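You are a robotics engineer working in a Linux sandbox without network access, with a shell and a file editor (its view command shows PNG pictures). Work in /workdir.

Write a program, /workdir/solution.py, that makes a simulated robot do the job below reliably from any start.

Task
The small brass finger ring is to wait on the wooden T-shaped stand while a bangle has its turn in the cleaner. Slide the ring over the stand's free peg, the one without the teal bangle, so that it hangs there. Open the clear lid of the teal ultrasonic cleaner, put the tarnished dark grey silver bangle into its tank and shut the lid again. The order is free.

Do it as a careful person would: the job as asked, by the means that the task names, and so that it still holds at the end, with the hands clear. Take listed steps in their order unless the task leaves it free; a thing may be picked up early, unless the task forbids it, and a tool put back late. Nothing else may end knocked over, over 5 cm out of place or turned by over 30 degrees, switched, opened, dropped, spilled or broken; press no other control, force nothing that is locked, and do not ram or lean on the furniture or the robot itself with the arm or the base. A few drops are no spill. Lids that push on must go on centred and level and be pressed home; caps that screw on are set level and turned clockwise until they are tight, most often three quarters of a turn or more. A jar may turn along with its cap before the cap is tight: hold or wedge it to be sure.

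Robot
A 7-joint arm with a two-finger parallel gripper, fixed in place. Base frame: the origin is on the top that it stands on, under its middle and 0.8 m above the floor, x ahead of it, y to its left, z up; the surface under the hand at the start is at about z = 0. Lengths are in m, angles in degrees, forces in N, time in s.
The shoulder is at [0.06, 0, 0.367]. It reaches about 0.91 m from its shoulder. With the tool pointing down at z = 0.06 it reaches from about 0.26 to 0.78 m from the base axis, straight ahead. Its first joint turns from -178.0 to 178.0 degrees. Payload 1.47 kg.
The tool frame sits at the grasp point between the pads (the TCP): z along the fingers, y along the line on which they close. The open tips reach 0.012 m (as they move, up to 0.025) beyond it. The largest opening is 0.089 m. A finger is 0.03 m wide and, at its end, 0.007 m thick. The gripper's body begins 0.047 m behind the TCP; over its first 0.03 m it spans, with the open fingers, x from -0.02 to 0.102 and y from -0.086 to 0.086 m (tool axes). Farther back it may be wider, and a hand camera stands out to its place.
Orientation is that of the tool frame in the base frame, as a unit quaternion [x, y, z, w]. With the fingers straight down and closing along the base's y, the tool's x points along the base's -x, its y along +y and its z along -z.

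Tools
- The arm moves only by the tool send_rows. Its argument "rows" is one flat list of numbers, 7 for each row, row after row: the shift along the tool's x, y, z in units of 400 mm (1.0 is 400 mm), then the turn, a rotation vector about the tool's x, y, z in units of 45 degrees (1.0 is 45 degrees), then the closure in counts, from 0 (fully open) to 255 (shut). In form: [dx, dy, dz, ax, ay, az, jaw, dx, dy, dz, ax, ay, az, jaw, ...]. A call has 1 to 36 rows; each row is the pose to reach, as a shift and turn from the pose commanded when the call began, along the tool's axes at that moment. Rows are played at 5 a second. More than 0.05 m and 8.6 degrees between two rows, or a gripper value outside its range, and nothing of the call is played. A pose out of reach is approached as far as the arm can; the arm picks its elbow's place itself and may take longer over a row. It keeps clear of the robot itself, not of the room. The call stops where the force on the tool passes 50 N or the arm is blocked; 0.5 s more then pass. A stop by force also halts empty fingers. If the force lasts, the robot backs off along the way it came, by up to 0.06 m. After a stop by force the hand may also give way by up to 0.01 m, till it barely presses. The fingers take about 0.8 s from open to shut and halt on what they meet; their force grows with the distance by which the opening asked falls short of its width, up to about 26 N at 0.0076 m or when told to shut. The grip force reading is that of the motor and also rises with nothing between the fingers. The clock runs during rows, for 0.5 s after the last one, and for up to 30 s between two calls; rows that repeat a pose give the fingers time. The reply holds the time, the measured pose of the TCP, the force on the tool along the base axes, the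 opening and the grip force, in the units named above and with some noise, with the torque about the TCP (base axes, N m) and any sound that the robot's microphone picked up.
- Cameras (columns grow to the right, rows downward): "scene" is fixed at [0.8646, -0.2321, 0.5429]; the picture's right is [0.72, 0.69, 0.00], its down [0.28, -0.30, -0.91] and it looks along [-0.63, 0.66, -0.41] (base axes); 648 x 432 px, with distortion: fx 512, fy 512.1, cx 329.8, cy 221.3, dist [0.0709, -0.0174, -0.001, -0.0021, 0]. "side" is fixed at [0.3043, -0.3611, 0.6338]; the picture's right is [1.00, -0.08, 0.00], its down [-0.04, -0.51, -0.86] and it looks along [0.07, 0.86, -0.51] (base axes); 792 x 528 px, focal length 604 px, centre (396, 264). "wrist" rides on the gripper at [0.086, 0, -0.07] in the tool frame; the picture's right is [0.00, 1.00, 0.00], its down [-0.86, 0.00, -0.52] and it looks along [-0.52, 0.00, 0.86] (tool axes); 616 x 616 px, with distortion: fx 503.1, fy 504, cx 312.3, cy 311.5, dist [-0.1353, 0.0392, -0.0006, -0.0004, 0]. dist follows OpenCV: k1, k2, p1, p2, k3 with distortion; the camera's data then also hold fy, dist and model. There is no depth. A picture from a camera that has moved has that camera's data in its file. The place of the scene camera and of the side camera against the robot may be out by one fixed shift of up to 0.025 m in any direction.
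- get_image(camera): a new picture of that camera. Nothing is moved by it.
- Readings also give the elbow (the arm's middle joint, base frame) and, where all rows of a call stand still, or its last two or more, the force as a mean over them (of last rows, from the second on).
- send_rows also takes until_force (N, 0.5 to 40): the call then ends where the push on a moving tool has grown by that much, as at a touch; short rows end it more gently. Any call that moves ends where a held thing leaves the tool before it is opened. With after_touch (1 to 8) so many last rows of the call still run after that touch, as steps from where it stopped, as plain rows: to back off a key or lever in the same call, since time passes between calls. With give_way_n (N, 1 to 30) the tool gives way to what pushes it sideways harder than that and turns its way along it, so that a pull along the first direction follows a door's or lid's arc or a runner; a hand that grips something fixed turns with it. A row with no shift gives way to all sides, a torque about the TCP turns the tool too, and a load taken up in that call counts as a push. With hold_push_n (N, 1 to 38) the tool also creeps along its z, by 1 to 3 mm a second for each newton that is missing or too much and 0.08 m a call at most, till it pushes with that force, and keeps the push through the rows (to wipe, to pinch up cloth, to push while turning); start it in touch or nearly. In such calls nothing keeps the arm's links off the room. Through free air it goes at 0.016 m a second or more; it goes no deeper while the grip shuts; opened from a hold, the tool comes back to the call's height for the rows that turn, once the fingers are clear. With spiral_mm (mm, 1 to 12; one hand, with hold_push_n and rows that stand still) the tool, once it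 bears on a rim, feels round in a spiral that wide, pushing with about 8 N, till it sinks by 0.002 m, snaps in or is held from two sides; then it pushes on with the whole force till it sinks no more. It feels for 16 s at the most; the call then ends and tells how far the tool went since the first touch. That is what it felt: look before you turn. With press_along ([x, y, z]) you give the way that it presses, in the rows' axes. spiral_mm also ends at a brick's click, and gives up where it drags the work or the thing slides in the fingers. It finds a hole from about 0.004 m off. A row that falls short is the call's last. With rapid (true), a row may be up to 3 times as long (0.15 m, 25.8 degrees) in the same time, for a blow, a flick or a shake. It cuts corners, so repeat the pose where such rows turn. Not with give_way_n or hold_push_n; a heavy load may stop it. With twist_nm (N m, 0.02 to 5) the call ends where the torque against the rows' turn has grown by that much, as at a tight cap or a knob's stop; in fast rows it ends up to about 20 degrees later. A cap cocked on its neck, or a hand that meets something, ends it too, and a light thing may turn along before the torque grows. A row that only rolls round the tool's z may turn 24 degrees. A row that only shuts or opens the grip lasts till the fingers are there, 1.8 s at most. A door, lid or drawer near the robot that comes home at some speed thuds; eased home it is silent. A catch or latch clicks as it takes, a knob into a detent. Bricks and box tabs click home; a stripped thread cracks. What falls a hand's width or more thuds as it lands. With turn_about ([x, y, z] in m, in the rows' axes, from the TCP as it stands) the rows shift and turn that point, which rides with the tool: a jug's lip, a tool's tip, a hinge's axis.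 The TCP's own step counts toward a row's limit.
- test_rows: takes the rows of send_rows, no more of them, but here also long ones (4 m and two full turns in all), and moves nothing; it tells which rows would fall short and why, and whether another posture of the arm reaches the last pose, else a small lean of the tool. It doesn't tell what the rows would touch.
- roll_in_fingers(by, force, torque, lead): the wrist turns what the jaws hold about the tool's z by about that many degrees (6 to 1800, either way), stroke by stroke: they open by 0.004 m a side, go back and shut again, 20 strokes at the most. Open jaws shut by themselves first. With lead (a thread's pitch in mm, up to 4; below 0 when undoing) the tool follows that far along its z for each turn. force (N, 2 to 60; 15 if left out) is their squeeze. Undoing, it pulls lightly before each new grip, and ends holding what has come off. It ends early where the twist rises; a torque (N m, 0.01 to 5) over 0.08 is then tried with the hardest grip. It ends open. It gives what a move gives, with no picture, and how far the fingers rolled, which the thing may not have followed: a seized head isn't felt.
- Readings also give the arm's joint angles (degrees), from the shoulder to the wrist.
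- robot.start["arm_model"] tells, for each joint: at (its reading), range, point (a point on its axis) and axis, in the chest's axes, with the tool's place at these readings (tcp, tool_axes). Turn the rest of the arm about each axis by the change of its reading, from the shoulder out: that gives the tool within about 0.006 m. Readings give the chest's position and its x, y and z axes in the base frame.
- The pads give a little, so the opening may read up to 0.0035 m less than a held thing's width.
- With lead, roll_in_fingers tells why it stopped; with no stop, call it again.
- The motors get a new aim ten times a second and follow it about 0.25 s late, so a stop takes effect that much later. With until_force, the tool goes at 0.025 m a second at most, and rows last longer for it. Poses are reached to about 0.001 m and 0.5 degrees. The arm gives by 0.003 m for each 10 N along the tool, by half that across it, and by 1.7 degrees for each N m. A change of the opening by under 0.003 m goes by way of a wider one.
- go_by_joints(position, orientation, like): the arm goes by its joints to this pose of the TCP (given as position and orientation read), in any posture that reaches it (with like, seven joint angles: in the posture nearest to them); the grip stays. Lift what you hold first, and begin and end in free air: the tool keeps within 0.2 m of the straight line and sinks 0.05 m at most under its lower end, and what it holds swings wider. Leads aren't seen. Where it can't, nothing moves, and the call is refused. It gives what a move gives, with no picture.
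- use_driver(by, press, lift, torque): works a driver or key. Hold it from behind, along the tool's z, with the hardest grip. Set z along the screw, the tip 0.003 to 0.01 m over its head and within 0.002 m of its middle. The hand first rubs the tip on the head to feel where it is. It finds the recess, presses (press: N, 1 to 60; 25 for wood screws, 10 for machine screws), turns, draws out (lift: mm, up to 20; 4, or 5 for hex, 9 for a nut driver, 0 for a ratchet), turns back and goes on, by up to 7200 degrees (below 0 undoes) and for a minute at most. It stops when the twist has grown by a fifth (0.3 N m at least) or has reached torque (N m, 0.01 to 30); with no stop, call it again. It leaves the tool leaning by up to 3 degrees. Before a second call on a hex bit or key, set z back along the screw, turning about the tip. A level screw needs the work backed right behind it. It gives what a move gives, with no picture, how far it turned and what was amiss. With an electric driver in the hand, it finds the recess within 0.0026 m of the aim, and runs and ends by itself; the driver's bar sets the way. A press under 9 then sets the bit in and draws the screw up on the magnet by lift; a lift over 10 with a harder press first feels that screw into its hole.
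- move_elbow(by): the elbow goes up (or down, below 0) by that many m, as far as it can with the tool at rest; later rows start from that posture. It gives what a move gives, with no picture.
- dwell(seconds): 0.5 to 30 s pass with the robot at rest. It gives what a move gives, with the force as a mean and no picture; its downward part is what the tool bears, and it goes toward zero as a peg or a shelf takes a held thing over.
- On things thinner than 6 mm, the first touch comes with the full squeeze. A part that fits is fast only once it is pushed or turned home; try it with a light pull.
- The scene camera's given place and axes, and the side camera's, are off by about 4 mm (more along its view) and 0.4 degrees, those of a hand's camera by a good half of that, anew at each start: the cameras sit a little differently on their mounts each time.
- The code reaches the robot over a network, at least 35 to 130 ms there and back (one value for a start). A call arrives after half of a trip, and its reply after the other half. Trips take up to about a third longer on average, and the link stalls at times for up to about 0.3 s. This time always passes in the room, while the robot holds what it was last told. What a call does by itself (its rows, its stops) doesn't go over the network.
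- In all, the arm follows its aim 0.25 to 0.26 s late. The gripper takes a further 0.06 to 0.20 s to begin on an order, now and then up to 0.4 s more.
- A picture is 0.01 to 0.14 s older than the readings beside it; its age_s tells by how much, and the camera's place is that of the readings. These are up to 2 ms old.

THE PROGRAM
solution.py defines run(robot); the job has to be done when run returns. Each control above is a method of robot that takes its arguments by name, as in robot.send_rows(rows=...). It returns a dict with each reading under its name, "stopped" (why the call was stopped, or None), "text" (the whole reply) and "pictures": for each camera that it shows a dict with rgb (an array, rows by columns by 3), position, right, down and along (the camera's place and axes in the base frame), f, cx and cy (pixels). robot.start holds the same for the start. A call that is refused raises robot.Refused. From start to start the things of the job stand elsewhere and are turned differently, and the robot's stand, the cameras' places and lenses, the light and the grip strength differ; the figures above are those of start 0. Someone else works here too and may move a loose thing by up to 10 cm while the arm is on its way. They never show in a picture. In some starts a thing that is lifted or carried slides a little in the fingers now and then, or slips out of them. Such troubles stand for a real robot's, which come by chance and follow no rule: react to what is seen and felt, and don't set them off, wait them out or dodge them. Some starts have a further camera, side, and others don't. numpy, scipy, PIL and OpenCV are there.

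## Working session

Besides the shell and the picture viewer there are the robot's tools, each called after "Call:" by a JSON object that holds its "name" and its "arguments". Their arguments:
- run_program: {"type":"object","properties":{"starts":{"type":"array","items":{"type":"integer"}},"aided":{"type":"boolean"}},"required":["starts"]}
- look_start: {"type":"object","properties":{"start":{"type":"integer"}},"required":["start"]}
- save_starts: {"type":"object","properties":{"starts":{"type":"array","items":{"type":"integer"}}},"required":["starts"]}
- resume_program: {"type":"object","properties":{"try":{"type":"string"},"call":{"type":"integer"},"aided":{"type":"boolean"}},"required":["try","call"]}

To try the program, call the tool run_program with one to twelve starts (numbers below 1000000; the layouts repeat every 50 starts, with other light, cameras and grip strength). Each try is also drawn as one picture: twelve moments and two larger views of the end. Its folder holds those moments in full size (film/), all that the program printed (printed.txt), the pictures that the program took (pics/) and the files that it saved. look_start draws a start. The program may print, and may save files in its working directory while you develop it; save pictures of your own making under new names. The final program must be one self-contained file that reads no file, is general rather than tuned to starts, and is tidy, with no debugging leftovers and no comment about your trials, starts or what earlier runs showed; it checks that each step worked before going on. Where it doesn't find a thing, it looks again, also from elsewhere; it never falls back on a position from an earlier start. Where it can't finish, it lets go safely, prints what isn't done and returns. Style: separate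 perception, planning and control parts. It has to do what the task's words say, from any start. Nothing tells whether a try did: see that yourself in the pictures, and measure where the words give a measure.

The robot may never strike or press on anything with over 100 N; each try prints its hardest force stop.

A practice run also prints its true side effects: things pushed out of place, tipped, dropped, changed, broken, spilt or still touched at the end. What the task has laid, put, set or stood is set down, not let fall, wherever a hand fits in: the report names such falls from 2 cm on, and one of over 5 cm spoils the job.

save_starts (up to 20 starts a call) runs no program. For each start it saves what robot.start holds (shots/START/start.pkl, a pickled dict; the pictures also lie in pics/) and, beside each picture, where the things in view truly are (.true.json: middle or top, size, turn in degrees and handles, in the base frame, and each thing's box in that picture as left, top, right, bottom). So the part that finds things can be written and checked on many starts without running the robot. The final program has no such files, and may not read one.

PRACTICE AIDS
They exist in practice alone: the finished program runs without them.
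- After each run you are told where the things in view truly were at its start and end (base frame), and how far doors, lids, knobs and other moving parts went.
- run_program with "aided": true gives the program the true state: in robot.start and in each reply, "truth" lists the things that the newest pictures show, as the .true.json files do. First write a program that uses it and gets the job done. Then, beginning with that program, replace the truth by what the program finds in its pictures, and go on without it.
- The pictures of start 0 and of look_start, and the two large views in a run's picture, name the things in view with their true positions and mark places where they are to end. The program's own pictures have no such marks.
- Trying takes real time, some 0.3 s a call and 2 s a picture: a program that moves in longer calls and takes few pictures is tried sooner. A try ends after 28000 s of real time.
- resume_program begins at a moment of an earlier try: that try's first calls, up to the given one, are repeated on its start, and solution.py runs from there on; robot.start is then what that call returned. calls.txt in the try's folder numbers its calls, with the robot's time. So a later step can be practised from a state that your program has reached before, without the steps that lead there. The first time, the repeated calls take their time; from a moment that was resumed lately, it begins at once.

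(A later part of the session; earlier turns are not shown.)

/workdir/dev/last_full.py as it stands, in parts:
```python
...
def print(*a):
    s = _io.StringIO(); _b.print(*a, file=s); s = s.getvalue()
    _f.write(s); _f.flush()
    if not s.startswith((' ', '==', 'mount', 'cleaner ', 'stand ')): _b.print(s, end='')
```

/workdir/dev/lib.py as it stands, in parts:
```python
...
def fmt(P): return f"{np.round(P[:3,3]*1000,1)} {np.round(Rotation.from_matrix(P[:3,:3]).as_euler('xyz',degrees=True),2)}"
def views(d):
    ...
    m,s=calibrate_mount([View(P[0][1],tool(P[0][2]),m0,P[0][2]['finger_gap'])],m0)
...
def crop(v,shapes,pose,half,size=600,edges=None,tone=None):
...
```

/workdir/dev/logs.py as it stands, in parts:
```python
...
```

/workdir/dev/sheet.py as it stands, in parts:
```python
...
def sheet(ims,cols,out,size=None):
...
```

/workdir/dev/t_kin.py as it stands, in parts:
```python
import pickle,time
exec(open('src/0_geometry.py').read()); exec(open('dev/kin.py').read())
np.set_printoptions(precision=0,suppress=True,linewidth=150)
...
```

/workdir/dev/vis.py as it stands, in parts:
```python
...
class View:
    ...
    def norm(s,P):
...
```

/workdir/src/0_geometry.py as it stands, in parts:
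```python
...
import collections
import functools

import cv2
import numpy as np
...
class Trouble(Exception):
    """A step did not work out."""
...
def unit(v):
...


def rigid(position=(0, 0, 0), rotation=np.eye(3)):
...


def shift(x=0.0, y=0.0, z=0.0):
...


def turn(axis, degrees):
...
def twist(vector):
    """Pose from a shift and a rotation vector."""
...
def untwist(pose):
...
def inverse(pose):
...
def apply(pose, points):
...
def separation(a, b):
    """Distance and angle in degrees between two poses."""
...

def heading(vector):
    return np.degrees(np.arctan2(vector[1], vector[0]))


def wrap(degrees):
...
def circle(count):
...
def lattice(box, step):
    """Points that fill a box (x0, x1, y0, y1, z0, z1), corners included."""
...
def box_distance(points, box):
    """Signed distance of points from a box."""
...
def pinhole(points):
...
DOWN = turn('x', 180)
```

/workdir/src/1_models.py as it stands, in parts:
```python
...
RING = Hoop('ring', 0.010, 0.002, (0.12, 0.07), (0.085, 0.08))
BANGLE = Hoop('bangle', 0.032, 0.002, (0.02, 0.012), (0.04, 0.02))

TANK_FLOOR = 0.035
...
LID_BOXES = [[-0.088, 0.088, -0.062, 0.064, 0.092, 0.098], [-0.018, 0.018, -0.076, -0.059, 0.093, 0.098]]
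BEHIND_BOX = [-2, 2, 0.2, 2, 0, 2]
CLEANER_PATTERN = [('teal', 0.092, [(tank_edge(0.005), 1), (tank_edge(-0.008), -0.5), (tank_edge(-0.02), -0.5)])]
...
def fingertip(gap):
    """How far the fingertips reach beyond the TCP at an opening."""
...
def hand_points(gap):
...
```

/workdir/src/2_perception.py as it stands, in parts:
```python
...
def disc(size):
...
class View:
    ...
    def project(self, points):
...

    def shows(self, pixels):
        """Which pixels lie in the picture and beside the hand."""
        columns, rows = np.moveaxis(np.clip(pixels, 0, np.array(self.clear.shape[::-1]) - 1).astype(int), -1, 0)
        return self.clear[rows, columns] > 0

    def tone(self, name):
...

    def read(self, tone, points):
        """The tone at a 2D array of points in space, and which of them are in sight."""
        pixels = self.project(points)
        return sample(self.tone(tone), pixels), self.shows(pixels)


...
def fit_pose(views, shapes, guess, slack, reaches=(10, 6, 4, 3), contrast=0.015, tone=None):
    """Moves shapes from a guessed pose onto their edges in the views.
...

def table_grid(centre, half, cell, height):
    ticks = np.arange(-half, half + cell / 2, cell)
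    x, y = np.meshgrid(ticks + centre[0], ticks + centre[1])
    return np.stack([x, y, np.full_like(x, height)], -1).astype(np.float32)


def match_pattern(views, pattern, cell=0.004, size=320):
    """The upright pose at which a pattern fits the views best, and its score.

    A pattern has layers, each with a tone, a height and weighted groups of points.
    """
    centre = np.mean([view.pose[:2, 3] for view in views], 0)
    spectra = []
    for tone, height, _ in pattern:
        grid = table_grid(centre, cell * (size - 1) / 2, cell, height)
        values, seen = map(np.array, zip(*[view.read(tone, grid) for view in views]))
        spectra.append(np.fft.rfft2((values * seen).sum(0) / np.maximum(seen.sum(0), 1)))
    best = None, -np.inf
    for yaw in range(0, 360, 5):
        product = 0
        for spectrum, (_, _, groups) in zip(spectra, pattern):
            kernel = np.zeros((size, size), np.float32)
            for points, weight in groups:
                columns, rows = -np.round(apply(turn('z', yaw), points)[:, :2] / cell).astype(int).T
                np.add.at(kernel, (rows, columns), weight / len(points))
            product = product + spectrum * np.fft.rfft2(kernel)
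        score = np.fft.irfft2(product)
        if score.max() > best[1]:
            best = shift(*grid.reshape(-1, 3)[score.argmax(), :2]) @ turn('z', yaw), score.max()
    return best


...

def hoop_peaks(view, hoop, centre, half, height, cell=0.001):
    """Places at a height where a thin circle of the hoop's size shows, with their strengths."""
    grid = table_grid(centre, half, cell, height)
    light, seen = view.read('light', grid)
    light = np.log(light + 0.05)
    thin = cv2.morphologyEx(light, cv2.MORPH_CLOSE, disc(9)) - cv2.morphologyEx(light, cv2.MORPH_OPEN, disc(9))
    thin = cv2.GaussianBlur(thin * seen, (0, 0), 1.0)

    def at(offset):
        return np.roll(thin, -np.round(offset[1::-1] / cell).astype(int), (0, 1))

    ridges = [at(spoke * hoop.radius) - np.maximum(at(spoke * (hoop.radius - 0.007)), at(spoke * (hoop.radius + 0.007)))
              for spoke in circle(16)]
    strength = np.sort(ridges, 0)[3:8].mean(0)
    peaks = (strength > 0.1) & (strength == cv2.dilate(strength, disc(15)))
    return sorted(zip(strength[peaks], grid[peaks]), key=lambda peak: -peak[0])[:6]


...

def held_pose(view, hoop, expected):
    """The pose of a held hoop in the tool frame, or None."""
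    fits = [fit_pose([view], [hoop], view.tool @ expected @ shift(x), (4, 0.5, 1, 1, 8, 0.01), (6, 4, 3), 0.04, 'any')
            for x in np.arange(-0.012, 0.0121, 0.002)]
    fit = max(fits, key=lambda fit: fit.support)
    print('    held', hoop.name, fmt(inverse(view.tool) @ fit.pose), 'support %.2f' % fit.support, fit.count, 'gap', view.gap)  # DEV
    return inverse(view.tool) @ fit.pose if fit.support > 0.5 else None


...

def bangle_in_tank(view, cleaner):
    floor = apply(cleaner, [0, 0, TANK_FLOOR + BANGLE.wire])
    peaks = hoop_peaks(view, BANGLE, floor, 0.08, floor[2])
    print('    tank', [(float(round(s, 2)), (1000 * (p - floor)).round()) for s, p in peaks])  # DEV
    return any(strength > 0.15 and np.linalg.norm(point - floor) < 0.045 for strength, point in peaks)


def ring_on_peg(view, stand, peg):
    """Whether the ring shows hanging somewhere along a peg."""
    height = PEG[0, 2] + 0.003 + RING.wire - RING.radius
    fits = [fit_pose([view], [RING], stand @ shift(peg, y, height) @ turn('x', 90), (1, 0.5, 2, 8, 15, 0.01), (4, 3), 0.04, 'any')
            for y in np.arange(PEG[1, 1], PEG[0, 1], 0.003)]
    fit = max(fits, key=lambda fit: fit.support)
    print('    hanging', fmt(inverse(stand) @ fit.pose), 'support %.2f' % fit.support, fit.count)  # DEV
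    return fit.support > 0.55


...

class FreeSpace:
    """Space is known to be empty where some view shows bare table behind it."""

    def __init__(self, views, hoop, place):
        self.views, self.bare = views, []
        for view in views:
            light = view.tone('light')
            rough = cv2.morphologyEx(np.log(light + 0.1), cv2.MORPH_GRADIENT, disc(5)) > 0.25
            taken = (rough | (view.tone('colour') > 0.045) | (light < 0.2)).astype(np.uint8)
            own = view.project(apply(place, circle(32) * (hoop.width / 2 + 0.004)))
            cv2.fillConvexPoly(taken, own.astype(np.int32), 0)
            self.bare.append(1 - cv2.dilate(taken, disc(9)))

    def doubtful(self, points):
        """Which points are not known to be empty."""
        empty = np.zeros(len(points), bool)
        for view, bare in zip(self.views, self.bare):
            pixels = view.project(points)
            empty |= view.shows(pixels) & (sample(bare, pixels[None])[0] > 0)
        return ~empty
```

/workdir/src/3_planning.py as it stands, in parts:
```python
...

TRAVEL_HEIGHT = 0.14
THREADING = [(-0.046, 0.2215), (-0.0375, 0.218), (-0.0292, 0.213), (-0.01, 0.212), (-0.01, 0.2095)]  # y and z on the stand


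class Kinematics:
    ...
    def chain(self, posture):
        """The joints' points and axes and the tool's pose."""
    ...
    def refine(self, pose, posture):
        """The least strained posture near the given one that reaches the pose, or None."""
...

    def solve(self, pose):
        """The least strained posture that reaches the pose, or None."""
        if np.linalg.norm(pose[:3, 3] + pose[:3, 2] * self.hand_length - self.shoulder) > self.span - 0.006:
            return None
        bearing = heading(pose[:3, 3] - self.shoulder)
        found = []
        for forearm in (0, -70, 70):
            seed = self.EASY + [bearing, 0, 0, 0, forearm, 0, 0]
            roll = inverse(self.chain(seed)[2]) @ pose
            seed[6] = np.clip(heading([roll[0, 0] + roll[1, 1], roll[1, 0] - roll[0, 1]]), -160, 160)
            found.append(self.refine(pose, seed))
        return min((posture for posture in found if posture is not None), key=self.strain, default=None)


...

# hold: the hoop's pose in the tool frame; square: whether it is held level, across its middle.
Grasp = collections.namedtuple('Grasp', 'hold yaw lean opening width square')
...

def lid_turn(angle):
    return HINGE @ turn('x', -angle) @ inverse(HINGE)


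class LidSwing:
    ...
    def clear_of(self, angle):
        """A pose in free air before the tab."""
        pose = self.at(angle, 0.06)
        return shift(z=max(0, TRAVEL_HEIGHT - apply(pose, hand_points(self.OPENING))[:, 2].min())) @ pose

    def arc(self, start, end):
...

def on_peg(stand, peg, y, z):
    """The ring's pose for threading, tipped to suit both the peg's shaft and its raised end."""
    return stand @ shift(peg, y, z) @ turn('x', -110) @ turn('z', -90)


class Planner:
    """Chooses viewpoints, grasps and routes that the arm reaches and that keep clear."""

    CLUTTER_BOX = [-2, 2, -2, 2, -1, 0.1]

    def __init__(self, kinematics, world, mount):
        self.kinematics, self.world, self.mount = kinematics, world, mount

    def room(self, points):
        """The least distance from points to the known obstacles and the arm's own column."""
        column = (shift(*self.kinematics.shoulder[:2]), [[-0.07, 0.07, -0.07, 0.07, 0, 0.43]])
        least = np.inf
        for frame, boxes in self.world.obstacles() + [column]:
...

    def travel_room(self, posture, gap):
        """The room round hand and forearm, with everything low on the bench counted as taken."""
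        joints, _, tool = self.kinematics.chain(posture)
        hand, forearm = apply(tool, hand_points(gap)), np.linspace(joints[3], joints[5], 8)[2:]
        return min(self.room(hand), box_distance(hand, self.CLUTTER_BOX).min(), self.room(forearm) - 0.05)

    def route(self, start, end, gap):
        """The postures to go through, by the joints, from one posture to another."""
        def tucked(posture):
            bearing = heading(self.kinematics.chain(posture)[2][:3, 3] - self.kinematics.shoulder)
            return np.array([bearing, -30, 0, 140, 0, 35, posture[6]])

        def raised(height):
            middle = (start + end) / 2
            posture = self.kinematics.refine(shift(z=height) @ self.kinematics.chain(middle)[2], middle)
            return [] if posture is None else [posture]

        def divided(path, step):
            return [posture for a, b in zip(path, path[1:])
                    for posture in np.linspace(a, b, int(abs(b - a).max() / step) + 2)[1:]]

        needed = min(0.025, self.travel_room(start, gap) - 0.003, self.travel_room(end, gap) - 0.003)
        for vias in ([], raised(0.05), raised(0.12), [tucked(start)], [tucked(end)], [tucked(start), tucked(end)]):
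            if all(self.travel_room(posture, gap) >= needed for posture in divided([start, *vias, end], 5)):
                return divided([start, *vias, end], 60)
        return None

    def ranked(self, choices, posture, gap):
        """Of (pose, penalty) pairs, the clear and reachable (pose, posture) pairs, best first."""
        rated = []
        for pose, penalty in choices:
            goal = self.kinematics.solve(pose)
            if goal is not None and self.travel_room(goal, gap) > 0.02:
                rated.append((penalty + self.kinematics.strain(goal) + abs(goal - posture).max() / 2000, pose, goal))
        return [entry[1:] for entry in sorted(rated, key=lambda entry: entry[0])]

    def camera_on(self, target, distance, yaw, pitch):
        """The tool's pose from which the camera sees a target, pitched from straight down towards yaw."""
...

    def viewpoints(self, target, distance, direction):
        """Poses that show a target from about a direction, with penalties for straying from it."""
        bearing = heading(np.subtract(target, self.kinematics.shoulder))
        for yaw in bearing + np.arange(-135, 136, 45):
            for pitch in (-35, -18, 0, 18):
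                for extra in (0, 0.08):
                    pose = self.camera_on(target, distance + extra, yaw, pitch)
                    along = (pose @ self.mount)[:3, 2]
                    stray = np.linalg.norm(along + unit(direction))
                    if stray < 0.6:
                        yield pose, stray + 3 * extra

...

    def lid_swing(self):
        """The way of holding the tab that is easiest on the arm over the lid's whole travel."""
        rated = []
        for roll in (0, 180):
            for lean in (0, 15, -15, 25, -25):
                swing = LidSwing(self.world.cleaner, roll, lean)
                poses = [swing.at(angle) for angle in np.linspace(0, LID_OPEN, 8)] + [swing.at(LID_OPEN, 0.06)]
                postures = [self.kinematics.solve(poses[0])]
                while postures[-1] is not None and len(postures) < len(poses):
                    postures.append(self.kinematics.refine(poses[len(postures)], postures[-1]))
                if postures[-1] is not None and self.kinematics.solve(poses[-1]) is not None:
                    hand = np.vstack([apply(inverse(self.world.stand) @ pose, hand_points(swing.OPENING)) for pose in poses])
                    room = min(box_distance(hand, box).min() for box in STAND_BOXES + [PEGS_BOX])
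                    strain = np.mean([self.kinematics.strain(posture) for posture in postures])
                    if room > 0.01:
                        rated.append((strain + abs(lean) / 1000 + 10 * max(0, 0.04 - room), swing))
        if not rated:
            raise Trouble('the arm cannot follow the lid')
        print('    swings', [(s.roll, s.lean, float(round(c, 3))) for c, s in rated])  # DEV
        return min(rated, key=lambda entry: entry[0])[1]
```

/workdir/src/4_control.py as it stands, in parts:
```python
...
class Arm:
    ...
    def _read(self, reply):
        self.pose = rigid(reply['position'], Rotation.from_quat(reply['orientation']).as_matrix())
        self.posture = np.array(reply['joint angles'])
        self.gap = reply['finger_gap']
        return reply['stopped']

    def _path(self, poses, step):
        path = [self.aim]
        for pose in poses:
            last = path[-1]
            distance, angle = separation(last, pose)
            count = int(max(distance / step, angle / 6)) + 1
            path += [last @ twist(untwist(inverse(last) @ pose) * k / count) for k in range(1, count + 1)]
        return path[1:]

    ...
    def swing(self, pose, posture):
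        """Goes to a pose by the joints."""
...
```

```bash
cd /workdir && cp -r src src_v1 && python - <<'E'
def edit(p,*pairs):
    s=open(p).read()
    for a,b in pairs:
        assert s.count(a)==1,(p,a,s.count(a))
        s=s.replace(a,b)
    open(p,'w').write(s)
def between(p,a,b,new):
    s=open(p).read(); i=s.index(a); j=s.index(b,i) if b else len(s)
    open(p,'w').write(s[:i]+new+s[j:])

edit('src/0_geometry.py',("import functools\n","import functools\nimport itertools\n"),
('def heading(vector):','''def blend(a, b, share):
    """The pose at a share of the straight way from one pose to another."""
    return a @ twist(untwist(inverse(a) @ b) * share)


def heading(vector):'''))
edit('src/1_models.py',("BEHIND_BOX = [-2, 2, 0.2, 2, 0, 2]","BEHIND_BOX = [-2, 2, 0.215, 2, 0, 2]"),
("(0.02, 0.012), (0.04, 0.02))","(0.015, 0.002), (0.045, 0.03))"))

p='src/2_perception.py'
edit(p,('''    def read(self, tone, points):''','''    @functools.cached_property
    def bare(self):
        """Where the picture shows nothing but table: smooth, colourless and not dark."""
        light = self.tone('light')
        rough = cv2.morphologyEx(np.log(light + 0.1), cv2.MORPH_GRADIENT, disc(5)) > 0.25
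        return (~rough & (self.tone('colour') < 0.045) & (light > 0.2)).astype(np.uint8)

    def read(self, tone, points):'''),
('''def table_grid(centre, half, cell, height):
    ticks = np.arange(-half, half + cell / 2, cell)
    x, y = np.meshgrid(ticks + centre[0], ticks + centre[1])
    return np.stack([x, y, np.full_like(x, height)], -1).astype(np.float32)
''','''def plane_grid(plane, half, cell):
    """A square array of points in the xy plane of a pose."""
    ticks = np.arange(-half, half + cell / 2, cell)
    x, y = np.meshgrid(ticks, ticks)
    return apply(plane, np.stack([x, y, 0 * x], -1)).astype(np.float32)
'''),
("grid = table_grid(centre, cell * (size - 1) / 2, cell, height)","grid = plane_grid(shift(*centre, height), cell * (size - 1) / 2, cell)"))
between(p,'def hoop_peaks(','def held_pose(','''def loops(view, hoop, plane, half, stretches=(np.eye(3),), cell=0.001):
    """The strongest thin loops that show in a plane, each as its strength and its points.

    A loop is the hoop's circle under one of the stretches.
    """
    def moved(image, offset):
        return np.roll(image, -np.round(offset[1::-1] / cell).astype(int), (0, 1))

    grid, spokes = plane_grid(plane, half, cell), circle(16)
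    light, seen = view.read('light', grid)
    light = np.log(light + 0.05)
    thin = cv2.morphologyEx(light, cv2.MORPH_CLOSE, disc(9)) - cv2.morphologyEx(light, cv2.MORPH_OPEN, disc(9))
    thin = cv2.GaussianBlur(thin * seen, (0, 0), 1.0)
    ridges = [thin - np.maximum(moved(thin, 0.007 * spoke), moved(thin, -0.007 * spoke)) for spoke in spokes]
    outlines = [spokes @ stretch * hoop.radius for stretch in stretches]
    strength, choice = np.zeros_like(thin), np.zeros(thin.shape, int)
    for index, outline in enumerate(outlines):
        ranked = np.sort(np.dstack([moved(ridge, offset) for ridge, offset in zip(ridges, outline)]))
        score = ranked[..., 3:8].mean(-1)
        choice[score > strength] = index
        strength = np.maximum(strength, score)
    peaks = (strength > 0.1) & (strength == cv2.dilate(strength, disc(15)))
    found = [(score, centre + outlines[index] @ plane[:3, :3].T)
             for score, centre, index in zip(strength[peaks], grid[peaks], choice[peaks])]
    return sorted(found, key=lambda loop: -loop[0])[:8]


def colour_mismatch(view, hoop, pose):
    """How far the colour at a pose is from the hoop's; below 1 is a match."""
    core = apply(pose, circle(96) * hoop.radius)[None]
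    (yellow, seen), (ruddy, _) = view.read('yellowness', core), view.read('ruddiness', core)
    colour = np.array([yellow[seen].mean(), ruddy[seen].mean()]) if seen.any() else np.ones(2)
    view.last_colour = colour  # DEV
    return np.linalg.norm((colour - hoop.colour) / hoop.colour_slack)


def find_hoops(view, hoop, plane, half):
    """Poses of what looks like the hoop lying in a plane, the best colour match first."""
    found = []
    for strength, points in loops(view, hoop, plane, half):
        guess = rigid(points.mean(0), plane[:3, :3])
        reach = round(0.003 * view.focal[0] / separation(view.pose, guess)[0])
        for tone, contrast in (('tint', 0.004), ('any', 0.04)):
            fit = fit_pose([view], [hoop], guess, (3, 3, 0.1, 0.1, 0.1, 0.01), (reach, reach // 2 + 1, 3), contrast, tone)
            mismatch = colour_mismatch(view, hoop, fit.pose)
            if mismatch < 1.1 or hoop is BANGLE or strength > 0.25: print('   ', hoop.name, tone, np.round(fit.pose[:3, 3], 4), 'strength %.2f support %.2f' % (strength, fit.support), fit.count, view.last_colour.round(3), 'mismatch %.2f' % mismatch)  # DEV
            if fit.support > 0.45 and mismatch < 1:
                found.append((mismatch, fit.pose))
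                break
    return [pose for _, pose in sorted(found, key=lambda entry: entry[0])]


def hoops_on_table(view, hoop, centre, half):
    return find_hoops(view, hoop, shift(centre[0], centre[1], hoop.wire), half)


def hoops_in_space(view, hoop, centre, half):
    """Rough poses of hoops that may lie raised or tilted, from the ellipses that they make."""
    step = 0.003 / hoop.radius
    stretches = [scale * (np.eye(3) - squash * np.outer(axis, axis))
                 for scale in np.arange(1, 1.55, 0.8 * step) for squash in np.arange(0, 0.7, step)
                 for axis in circle(2 * int(1 + 2.5 * squash / step))[:int(1 + 2.5 * squash / step)]]
    for _, points in loops(view, hoop, shift(centre[0], centre[1]), half, stretches):
        rays = pinhole(apply(inverse(view.pose), points))
        _, turns, shifts, _ = cv2.solvePnPGeneric(circle(16) * hoop.radius, rays, np.eye(3), None, flags=cv2.SOLVEPNP_IPPE)
        for rotation, position in zip(turns, shifts):
            guess = view.pose @ twist(np.r_[position, rotation].ravel())
            if np.isfinite(guess).all():
                yield fit_pose([view], [hoop], guess, (20, 20, 20, 10, 10, 0.01), (6, 4, 3), 0.04, 'any').pose


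def place_of(views, hoop, centre):
    """The hoop's pose, with its axis upwards, on which two views agree, or None."""
    for first, second in itertools.product(*[hoops_on_table(view, hoop, centre, 0.2) for view in views]):
        if separation(first, second)[0] < 0.0025:
            return first
    for view in views:
        fits = [fit_pose(views, [hoop], guess, (10, 10, 10, 15, 15, 0.01), (12, 8, 5, 3, 3), 0.04, 'any')
                for guess in hoops_in_space(view, hoop, centre, 0.15)]
        for fit in sorted(fits, key=lambda fit: -fit.support):
            if fit.support > 0.5: print('    loose', hoop.name, fmt(fit.pose), 'support %.2f' % fit.support, fit.count, 'mismatch %.2f' % colour_mismatch(view, hoop, fit.pose))  # DEV
            if fit.support > 0.6 and fit.count > 110 and -0.002 < fit.pose[2, 3] < 0.12 and colour_mismatch(view, hoop, fit.pose) < 1:
                return fit.pose if fit.pose[2, 2] > 0 else fit.pose @ DOWN
    return None


''')
between(p,'def bangle_in_tank(','def ring_on_peg(','''def bangle_in_tank(view, cleaner):
    floor = cleaner @ shift(z=TANK_FLOOR + BANGLE.wire)
    found = loops(view, BANGLE, floor, 0.08)
    print('    tank', [(float(round(s, 2)), (1000 * (p.mean(0) - floor[:3, 3])).round()) for s, p in found])  # DEV
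    return any(strength > 0.15 and np.linalg.norm(points.mean(0) - floor[:3, 3]) < 0.045 for strength, points in found)


''')
between(p,'class FreeSpace:',None,'''class FreeSpace:
    """Space is known to be empty where some view shows bare table, or the hoop at its place, behind it."""

    def __init__(self, views, hoop=None, place=None):
        self.views, self.bare = views, []
        for view in views:
            bare = view.bare.copy()
            if hoop is not None:
                own = view.project(apply(place, circle(32) * (hoop.width / 2 + 0.004)))
                cv2.fillConvexPoly(bare, own.astype(np.int32), 1)
            self.bare.append(cv2.erode(bare, disc(9)))

    def doubts(self, points):
        """How many of the points are not known to be empty."""
        for view, bare in zip(self.views, self.bare):
            pixels = view.project(points)
            points = points[~(view.shows(pixels, bare) & view.shows(pixels))]
        return len(points)
''')
edit(p,('''    def shows(self, pixels):
        """Which pixels lie in the picture and beside the hand."""
        columns, rows = np.moveaxis(np.clip(pixels, 0, np.array(self.clear.shape[::-1]) - 1).astype(int), -1, 0)
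        return self.clear[rows, columns] > 0
''','''    def shows(self, pixels, mask=1):
        """Which pixels lie in the picture, beside the hand and in a mask."""
        columns, rows = np.moveaxis(np.clip(pixels, 0, np.array(self.clear.shape[::-1]) - 1).astype(int), -1, 0)
        return (self.clear * mask)[rows, columns] > 0
'''),("""            pixels = view.project(points)
            points = points[~(view.shows(pixels, bare) & view.shows(pixels))]
""","""            points = points[~view.shows(view.project(points), bare)]
"""),("(4, 0.5, 1, 1, 8, 0.01), (6, 4, 3), 0.04, 'any')","(4, 0.5, 2, 1, 8, 0.01), (6, 4, 3), 0.04, 'any')"))

p='src/3_planning.py'
edit(p,("TRAVEL_HEIGHT = 0.14\n","TRAVEL_HEIGHT = 0.14\nCARRY_HEIGHT = 0.035\n"),
('''    def solve(self, pose):''','''    def follow(self, poses, posture):
        """The postures that lead on from one through some poses, or None."""
        postures = []
        for pose in poses:
            posture = None if posture is None else self.refine(pose, posture)
            postures.append(posture)
        return None if posture is None else postures

    def solve(self, pose):'''))
between(p,'# hold: the hoop','def lid_turn(','''# hold: the hoop's pose in the tool frame; yaw: the tool's turn about the hoop's axis;
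# square: whether the hoop is held level, across its middle.
Grasp = collections.namedtuple('Grasp', 'hold yaw lean opening width square')


def tool_at(place, grasp):
    """The tool's pose for a grasp on a hoop that lies at a place."""
    return place @ turn('z', grasp.yaw) @ DOWN @ inverse(grasp.hold)


def grasps_on(hoop):
    """All grasps worth trying: across the hoop or on the bangle's wire, upright or leaning."""
    styles = [(0, hoop.width + (0.0085 if hoop is RING else 0.012), hoop.width)]
    if hoop is BANGLE:
        styles += [(side * hoop.radius, 0.018, 2 * hoop.wire) for side in (-1, 1)]
    for offset, opening, width in styles:
        for lean in (0, 8, -8, 15, -15, 22, -22, 30, -30, 40, -40, 50, -50):
            corner = shift(-0.0127 * np.sign(lean), 0, fingertip(width) - 0.0035)
            hold = corner @ turn('y', -lean) @ shift(0.002 * np.sign(lean), offset, 0.0035 - hoop.wire)
            for yaw in range(0, 360, 15):
                yield Grasp(hold, yaw, lean, opening, width, offset == 0 and lean == 0)


def lowest(pose, gap):
    """The height of the hand's lowest point."""
    return apply(pose, hand_points(gap))[:, 2].min()


def at_height(pose, gap, height):
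    """The pose moved up or down until the hand's lowest point is at a height."""
    return shift(z=height - lowest(pose, gap)) @ pose


def drawn_back(pose, gap, height):
    """The pose drawn back along the tool, by 3 cm at least, until the hand's lowest point is at a height."""
    return pose @ shift(z=min(-0.03, (height - lowest(pose, gap)) / pose[2, 2]))


''')
edit(p,('''        pose = self.at(angle, 0.06)
        return shift(z=max(0, TRAVEL_HEIGHT - apply(pose, hand_points(self.OPENING))[:, 2].min())) @ pose
''','''        pose = self.at(angle, 0.06)
        return at_height(pose, self.OPENING, max(TRAVEL_HEIGHT, lowest(pose, self.OPENING)))
'''),
('''def on_peg(stand, peg, y, z):
    """The ring's pose for threading, tipped to suit both the peg's shaft and its raised end."""
    return stand @ shift(peg, y, z) @ turn('x', -110) @ turn('z', -90)
''','''def at_stand(stand, x, y, z, pitch=20):
    """A pose that faces the stand, pitched down; 20 degrees suit both a peg's shaft and its raised end."""
    return stand @ shift(x, y, z) @ turn('x', -90 - pitch) @ turn('z', -90)
'''),
('''    def travel_room(self, posture, gap):
        """The room round hand and forearm, with everything low on the bench counted as taken."""
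        joints, _, tool = self.kinematics.chain(posture)
        hand, forearm = apply(tool, hand_points(gap)), np.linspace(joints[3], joints[5], 8)[2:]
        return min(self.room(hand), box_distance(hand, self.CLUTTER_BOX).min(), self.room(forearm) - 0.05)
''','''    def forearm_room(self, posture):
        joints = self.kinematics.chain(posture)[0]
        forearm = np.linspace(joints[3], joints[5], 8)[2:]
        return min(self.room(forearm), forearm[:, 2].min() - self.CLUTTER_HEIGHT) - 0.05

    def travel_room(self, posture, gap):
        """The room round hand and forearm, with everything low on the bench counted as taken."""
        hand = apply(self.kinematics.chain(posture)[2], hand_points(gap))
        return min(self.room(hand), hand[:, 2].min() - self.CLUTTER_HEIGHT, self.forearm_room(posture))
'''),("    CLUTTER_BOX = [-2, 2, -2, 2, -1, 0.1]\n","    CLUTTER_HEIGHT = 0.1\n"),
('''        def raised(height):
            middle = (start + end) / 2
            posture = self.kinematics.refine(shift(z=height) @ self.kinematics.chain(middle)[2], middle)
            return [] if posture is None else [posture]
''','''        def raised(height, *postures):
            higher = [self.kinematics.refine(shift(z=height) @ self.kinematics.chain(posture)[2], posture) for posture in postures]
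            return [posture for posture in higher if posture is not None]
'''),
('''        for vias in ([], raised(0.05), raised(0.12), [tucked(start)], [tucked(end)], [tucked(start), tucked(end)]):
''','''        for vias in ([], raised(0.05, (start + end) / 2), raised(0.12, (start + end) / 2), raised(0.1, start, end),
                     [tucked(start)], [tucked(end)], [tucked(start), tucked(end)],
                     [*raised(0.1, start), tucked(start), tucked(end), *raised(0.1, end)]):
'''),
('''        for pose, penalty in choices:
            goal = self.kinematics.solve(pose)
''','''        for pose, penalty in sorted(choices, key=lambda choice: choice[1]):
            goal = self.kinematics.solve(pose) if len(rated) < 12 else None
'''))
between(p,'    def viewpoints(','    def lid_swing(','''    def viewpoints(self, target, distance, direction, unlike=None):
        """Poses that show a target, with penalties for straying from a direction and for a blocked sight.

        Those that see it from much the same side as the view given as unlike are left out.
        """
        bearing = heading(np.subtract(target, self.kinematics.shoulder))
        for yaw, pitch, extra in itertools.product(bearing + np.arange(-135, 136, 45), (-35, -18, 0, 18, 35), (0, 0.08)):
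            pose = self.camera_on(target, distance + extra, yaw, pitch)
            camera = pose @ self.mount
            if unlike is None or -camera[:3, 2] @ unit(unlike.pose[:3, 3] - target) < np.cos(np.radians(22)):
                blocked = self.room(np.linspace(target, camera[:3, 3], 30)[3:]) < 0.008
                yield pose, np.linalg.norm(camera[:3, 2] + unit(direction)) + 3 * extra + blocked

    def grasp(self, hoop, place, goal, space, failed):
        """The grasp that is least likely to disturb anything and needs little turning towards a goal pose."""
        rated = []
        for grasp in grasps_on(hoop):
            pose = tool_at(place, grasp)
            cost = (0 if grasp.square else 1.5 + abs(grasp.lean) / 20) + abs(wrap(heading(pose[:, 0]) - heading(goal[:, 0]))) / 400
            cost += sum(grasp.width == other.width and abs(wrap(2 * (grasp.yaw - other.yaw))) < 50
                        for spot, other in failed if separation(spot, place)[0] < 0.005)
            if pose[2, 2] < -0.5 and lowest(pose, grasp.opening) > -0.003:
                rated.append((cost, grasp, pose))
        best, least = None, np.inf
        for cost, grasp, pose in sorted(rated, key=lambda entry: entry[0]):
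            hand = apply(pose, hand_points(grasp.opening))
            cost += space.doubts(hand[hand[:, 2] < self.CLUTTER_HEIGHT]) / 40 if cost < least else 0
            if cost < least:
                way_in = [hand + 0.006 * place[:3, 2]] + [hand - back * pose[:3, 2] for back in (0.02, 0.05, 0.09)]
                room = self.room(np.vstack(way_in))
                postures = room > 0.004 and self.descent(pose, grasp.opening)
                cost += max(map(self.kinematics.strain, postures)) + 30 * max(0, 0.02 - room) if postures else np.inf
            if cost < least:
                best, least = grasp, cost
        if best is None:
            raise Trouble(f'the {hoop.name} lies where the hand cannot take it')
        print('    grasp', best[1:], 'cost %.2f' % least)  # DEV
        return best

    def descent(self, pose, gap):
        """The postures at the bottom and top of a descent along the tool to a pose, or None."""
        postures = self.kinematics.follow([pose, drawn_back(pose, gap, TRAVEL_HEIGHT)], self.kinematics.solve(pose))
        if postures and self.forearm_room(postures[0]) > 0 and self.travel_room(postures[1], gap) > 0.012:
            return postures
        return None

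    def handy_spot(self, hoop, grasp, near, space):
        """The tool's pose for laying a held hoop on a bare place nearby that the arm reaches with ease."""
        patch = np.vstack([circle(32) * radius for radius in np.arange(0.005, hoop.width / 2 + 0.035, 0.006)])
        rated = []
        for step in lattice([-0.3, 0.3, -0.3, 0.3, 0, 0], 0.02):
            spot = shift(*(near[:2, 3] + step[:2]), hoop.wire)
            radius = np.linalg.norm(spot[:2, 3] - self.kinematics.shoulder[:2])
            cost = 20 * space.doubts(apply(spot, patch)) / len(patch) + np.linalg.norm(step)
            cost += 10 * max(0, abs(radius - 0.48) - 0.15) + 30 * max(0, 0.08 - self.room(spot[None, :3, 3]))
            rated.append((cost, spot))
        for _, spot in sorted(rated, key=lambda entry: entry[0])[:60]:
            pose = tool_at(spot, grasp._replace(yaw=heading(near[:, 1]) + 90))
            if self.room(apply(pose, hand_points(grasp.opening))) > 0.015 and self.descent(pose, grasp.opening):
                return pose
        raise Trouble(f'there is no place to lay the {hoop.name} down')

    def low_path(self, start, posture, end, hoop, grasp, space):
        """Poses that carry a hoop just above bare table to beneath an end pose, or None."""
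        end = at_height(end, grasp.width, CARRY_HEIGHT)
        across = unit(np.cross(end[:3, 3] - start[:3, 3], [0, 0, 1]))
        load = np.r_[hand_points(grasp.width), apply(grasp.hold, circle(24) * hoop.width / 2)]
        best, least = None, 2.5
        for bow in (0, 0.04, -0.04, 0.08, -0.08, 0.13, -0.13):
            path = [shift(*across * bow * np.sin(np.pi * share)) @ blend(start, end, share) for share in np.linspace(0, 1, 13)[1:]]
            swept = np.vstack([apply(pose, load) for pose in path])
            cost = space.doubts(swept[swept[:, 2] < self.CLUTTER_HEIGHT]) / 100 + 3 * abs(bow)
            print('      bow', bow, 'cost %.2f room %.3f' % (cost, self.room(swept)))  # DEV
            postures = cost < least and self.room(swept) > 0.008 and self.kinematics.follow(path, posture)
            cost += max(map(self.kinematics.strain, postures)) if postures else np.inf
            if cost < least:
                best, least = path, cost
        print('    low path', best is not None, 'cost %.2f' % least)  # DEV
        return best

''')
edit(p,('''                postures = [self.kinematics.solve(poses[0])]
                while postures[-1] is not None and len(postures) < len(poses):
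                    postures.append(self.kinematics.refine(poses[len(postures)], postures[-1]))
                if postures[-1] is not None and self.kinematics.solve(poses[-1]) is not None:
''','''                postures = self.kinematics.follow(poses, self.kinematics.solve(poses[0]))
                if postures and self.ranked([(poses[-1], 0)], postures[-1], swing.OPENING):
'''))
edit('src/4_control.py',("""            path += [last @ twist(untwist(inverse(last) @ pose) * k / count) for k in range(1, count + 1)]
""","""            path += [blend(last, pose, k / count) for k in range(1, count + 1)]
"""),("        self.gap = reply['finger_gap']\n","        self.gap, self.squeeze = reply['finger_gap'], reply['grip_force']\n"))
E
cat > dev/t7.py <<'E'
exec(open('/workdir/dev/lib.py').read())
import re
for d,hoop,T in (('013_start4',RING,[0.376,0.425,0.02]),('013_start5',RING,[0.436,0.477,0.002]),('013_start7',BANGLE,[0.51,0.259,0.022])):
    V=views('runs/'+d); T=np.array(T)
    c=[(i,round(float(np.linalg.norm(v.pose[:3,3]-T)),2)) for i,v in enumerate(V) if i>len(V)*0.3 and v.shows(v.project(T[None]))[0]]
    print(d,c)
E
python dev/t7.py
```

```text
013_start4 [(20, 0.49), (22, 0.55), (25, 0.39), (26, 0.31), (27, 0.28), (28, 0.38), (29, 0.36), (30, 0.29), (31, 0.39), (32, 0.36), (33, 0.28), (34, 0.39), (35, 0.36), (36, 0.28), (37, 0.39), (38, 0.36), (39, 0.28), (40, 0.39), (41, 0.36), (42, 0.29), (43, 0.38), (44, 0.36), (45, 0.28), (46, 0.39)]
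013_start5 [(13, 0.36), (14, 0.4), (19, 0.43), (21, 0.56), (22, 0.38), (23, 0.38), (24, 0.43), (25, 0.38), (26, 0.38), (27, 0.43), (28, 0.38), (29, 0.38), (30, 0.43), (31, 0.38), (32, 0.38), (33, 0.43), (34, 0.38), (35, 0.38), (36, 0.43), (37, 0.38), (38, 0.38), (39, 0.43), (40, 0.38), (41, 0.38), (42, 0.43)]
013_start7 [(25, 0.34), (26, 0.28), (27, 0.53), (28, 0.53), (32, 0.34), (33, 0.28), (34, 0.53), (35, 0.53), (39, 0.34), (40, 0.28), (41, 0.53), (42, 0.53), (46, 0.34), (47, 0.28), (48, 0.53), (49, 0.53), (53, 0.34), (54, 0.28), (55, 0.53), (56, 0.53), (60, 0.34), (61, 0.19), (62, 0.4), (63, 0.33), (64, 0.41)]
```

```bash
cd /workdir && cat > dev/t7.py <<'E'
exec(open('/workdir/dev/lib.py').read())
ims=[]
for d,hoop,T,ii in (('013_start4',RING,[0.376,0.425,0.02],(26,27)),('013_start5',RING,[0.436,0.477,0.002],(22,23)),('013_start7',BANGLE,[0.51,0.259,0.022],(26,25))):
    V=views('runs/'+d); T=np.array(T); vs=[V[i] for i in ii]
    t=time.time(); P=place_of(vs,hoop,T+[0.02,-0.03,0]); print(d,None if P is None else fmt(P),'%.1fs'%(time.time()-t))
    for v in vs: ims.append(crop(v,[hoop],shift(*T) if P is None else P,150,450))
sheet(ims,4,'v/a.jpg',450)
E
python dev/t7.py
```

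```text
    ring tint [0.374  0.4317 0.002 ] strength 0.39 support 0.82 96 [0.141 0.084] mismatch 0.30
    ring tint [0.3752 0.4364 0.002 ] strength 0.37 support 0.51 96 [0.14  0.084] mismatch 0.29
013_start4 None 3.2s
    ring tint [0.4354 0.4775 0.002 ] strength 0.58 support 1.00 96 [0.112 0.061] mismatch 0.15
    loose ring [435.5 477.5  -2.9] [ 9.47 -2.24 -0.18] support 0.54 192 mismatch 0.16
    loose ring [435.5 477.4  -2.9] [ 9.52 -2.23 -0.19] support 0.54 192 mismatch 0.16
013_start5 None 2.5s
013_start7 None 28.5s
```

View /workdir/v/a.jpg

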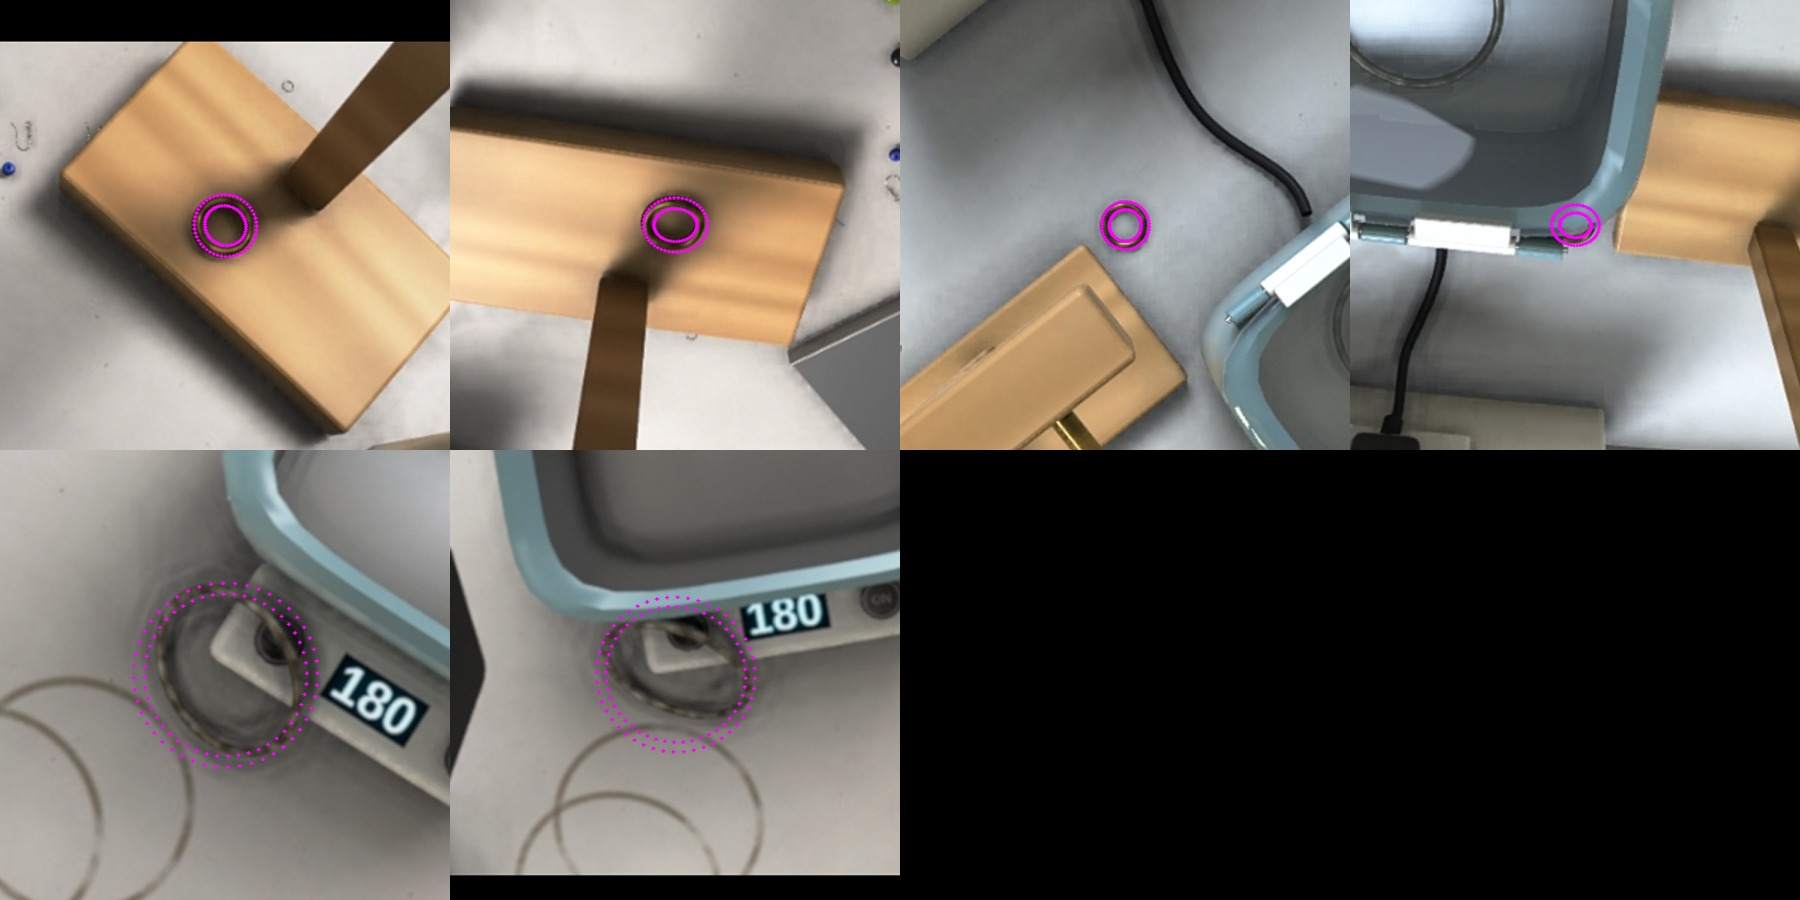

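```bash
cd /workdir && cat > dev/t8.py <<'E'
exec(open('/workdir/dev/lib.py').read())
import pickle
D=[]
for d,hoop,T,ii in (('013_start4',RING,[0.376,0.425,0.02],(26,27)),('013_start7',BANGLE,[0.51,0.259,0.022],(26,25))):
    V=views('runs/'+d); T=np.array(T); vs=[V[i] for i in ii]
    for v in vs:
        step=0.003/hoop.radius
        st=[scale * (np.eye(3) - squash * np.outer(axis, axis))
                 for scale in np.arange(1, 1.55, 0.8 * step) for squash in np.arange(0, 0.7, step)
                 for axis in circle(2 * int(1 + 2.5 * squash / step))[:int(1 + 2.5 * squash / step)]]
        cam=v.pose[:3,3]; T0=cam+(T-cam)*cam[2]/(cam[2]-T[2])
        Ls=loops(v,hoop,shift(*T[:2]),0.1,st)
        print(d,len(st),[(round(float(s),2),int(np.linalg.norm(p.mean(0)-T0)*1000)) for s,p in Ls])
        grid=plane_grid(shift(*T[:2]),0.1,0.001); light,seen=v.read('light',grid); light=np.log(light+0.05)
        thin=cv2.morphologyEx(light, cv2.MORPH_CLOSE, disc(9)) - cv2.morphologyEx(light, cv2.MORPH_OPEN, disc(9))
        im=cv2.cvtColor(cv2.resize(np.clip(thin*300,0,255).astype(np.uint8),None,fx=2.2,fy=2.2),8)
        for s,p in Ls[:3]:
            for q in (p[:,:2]-T[:2]+0.1)*2200: cv2.circle(im,tuple(q.astype(int)),2,(0,0,255),-1)
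        D.append(im)
    for v in vs: D.append(crop(v,[],shift(*T),50 if hoop is RING else 90,450))
sheet(D,4,'v/a.jpg',450)
E
python dev/t8.py
```

```text
013_start4 30 [(0.4, 3)]
013_start4 30 [(0.39, 2)]
013_start7 608 []
013_start7 608 []
```

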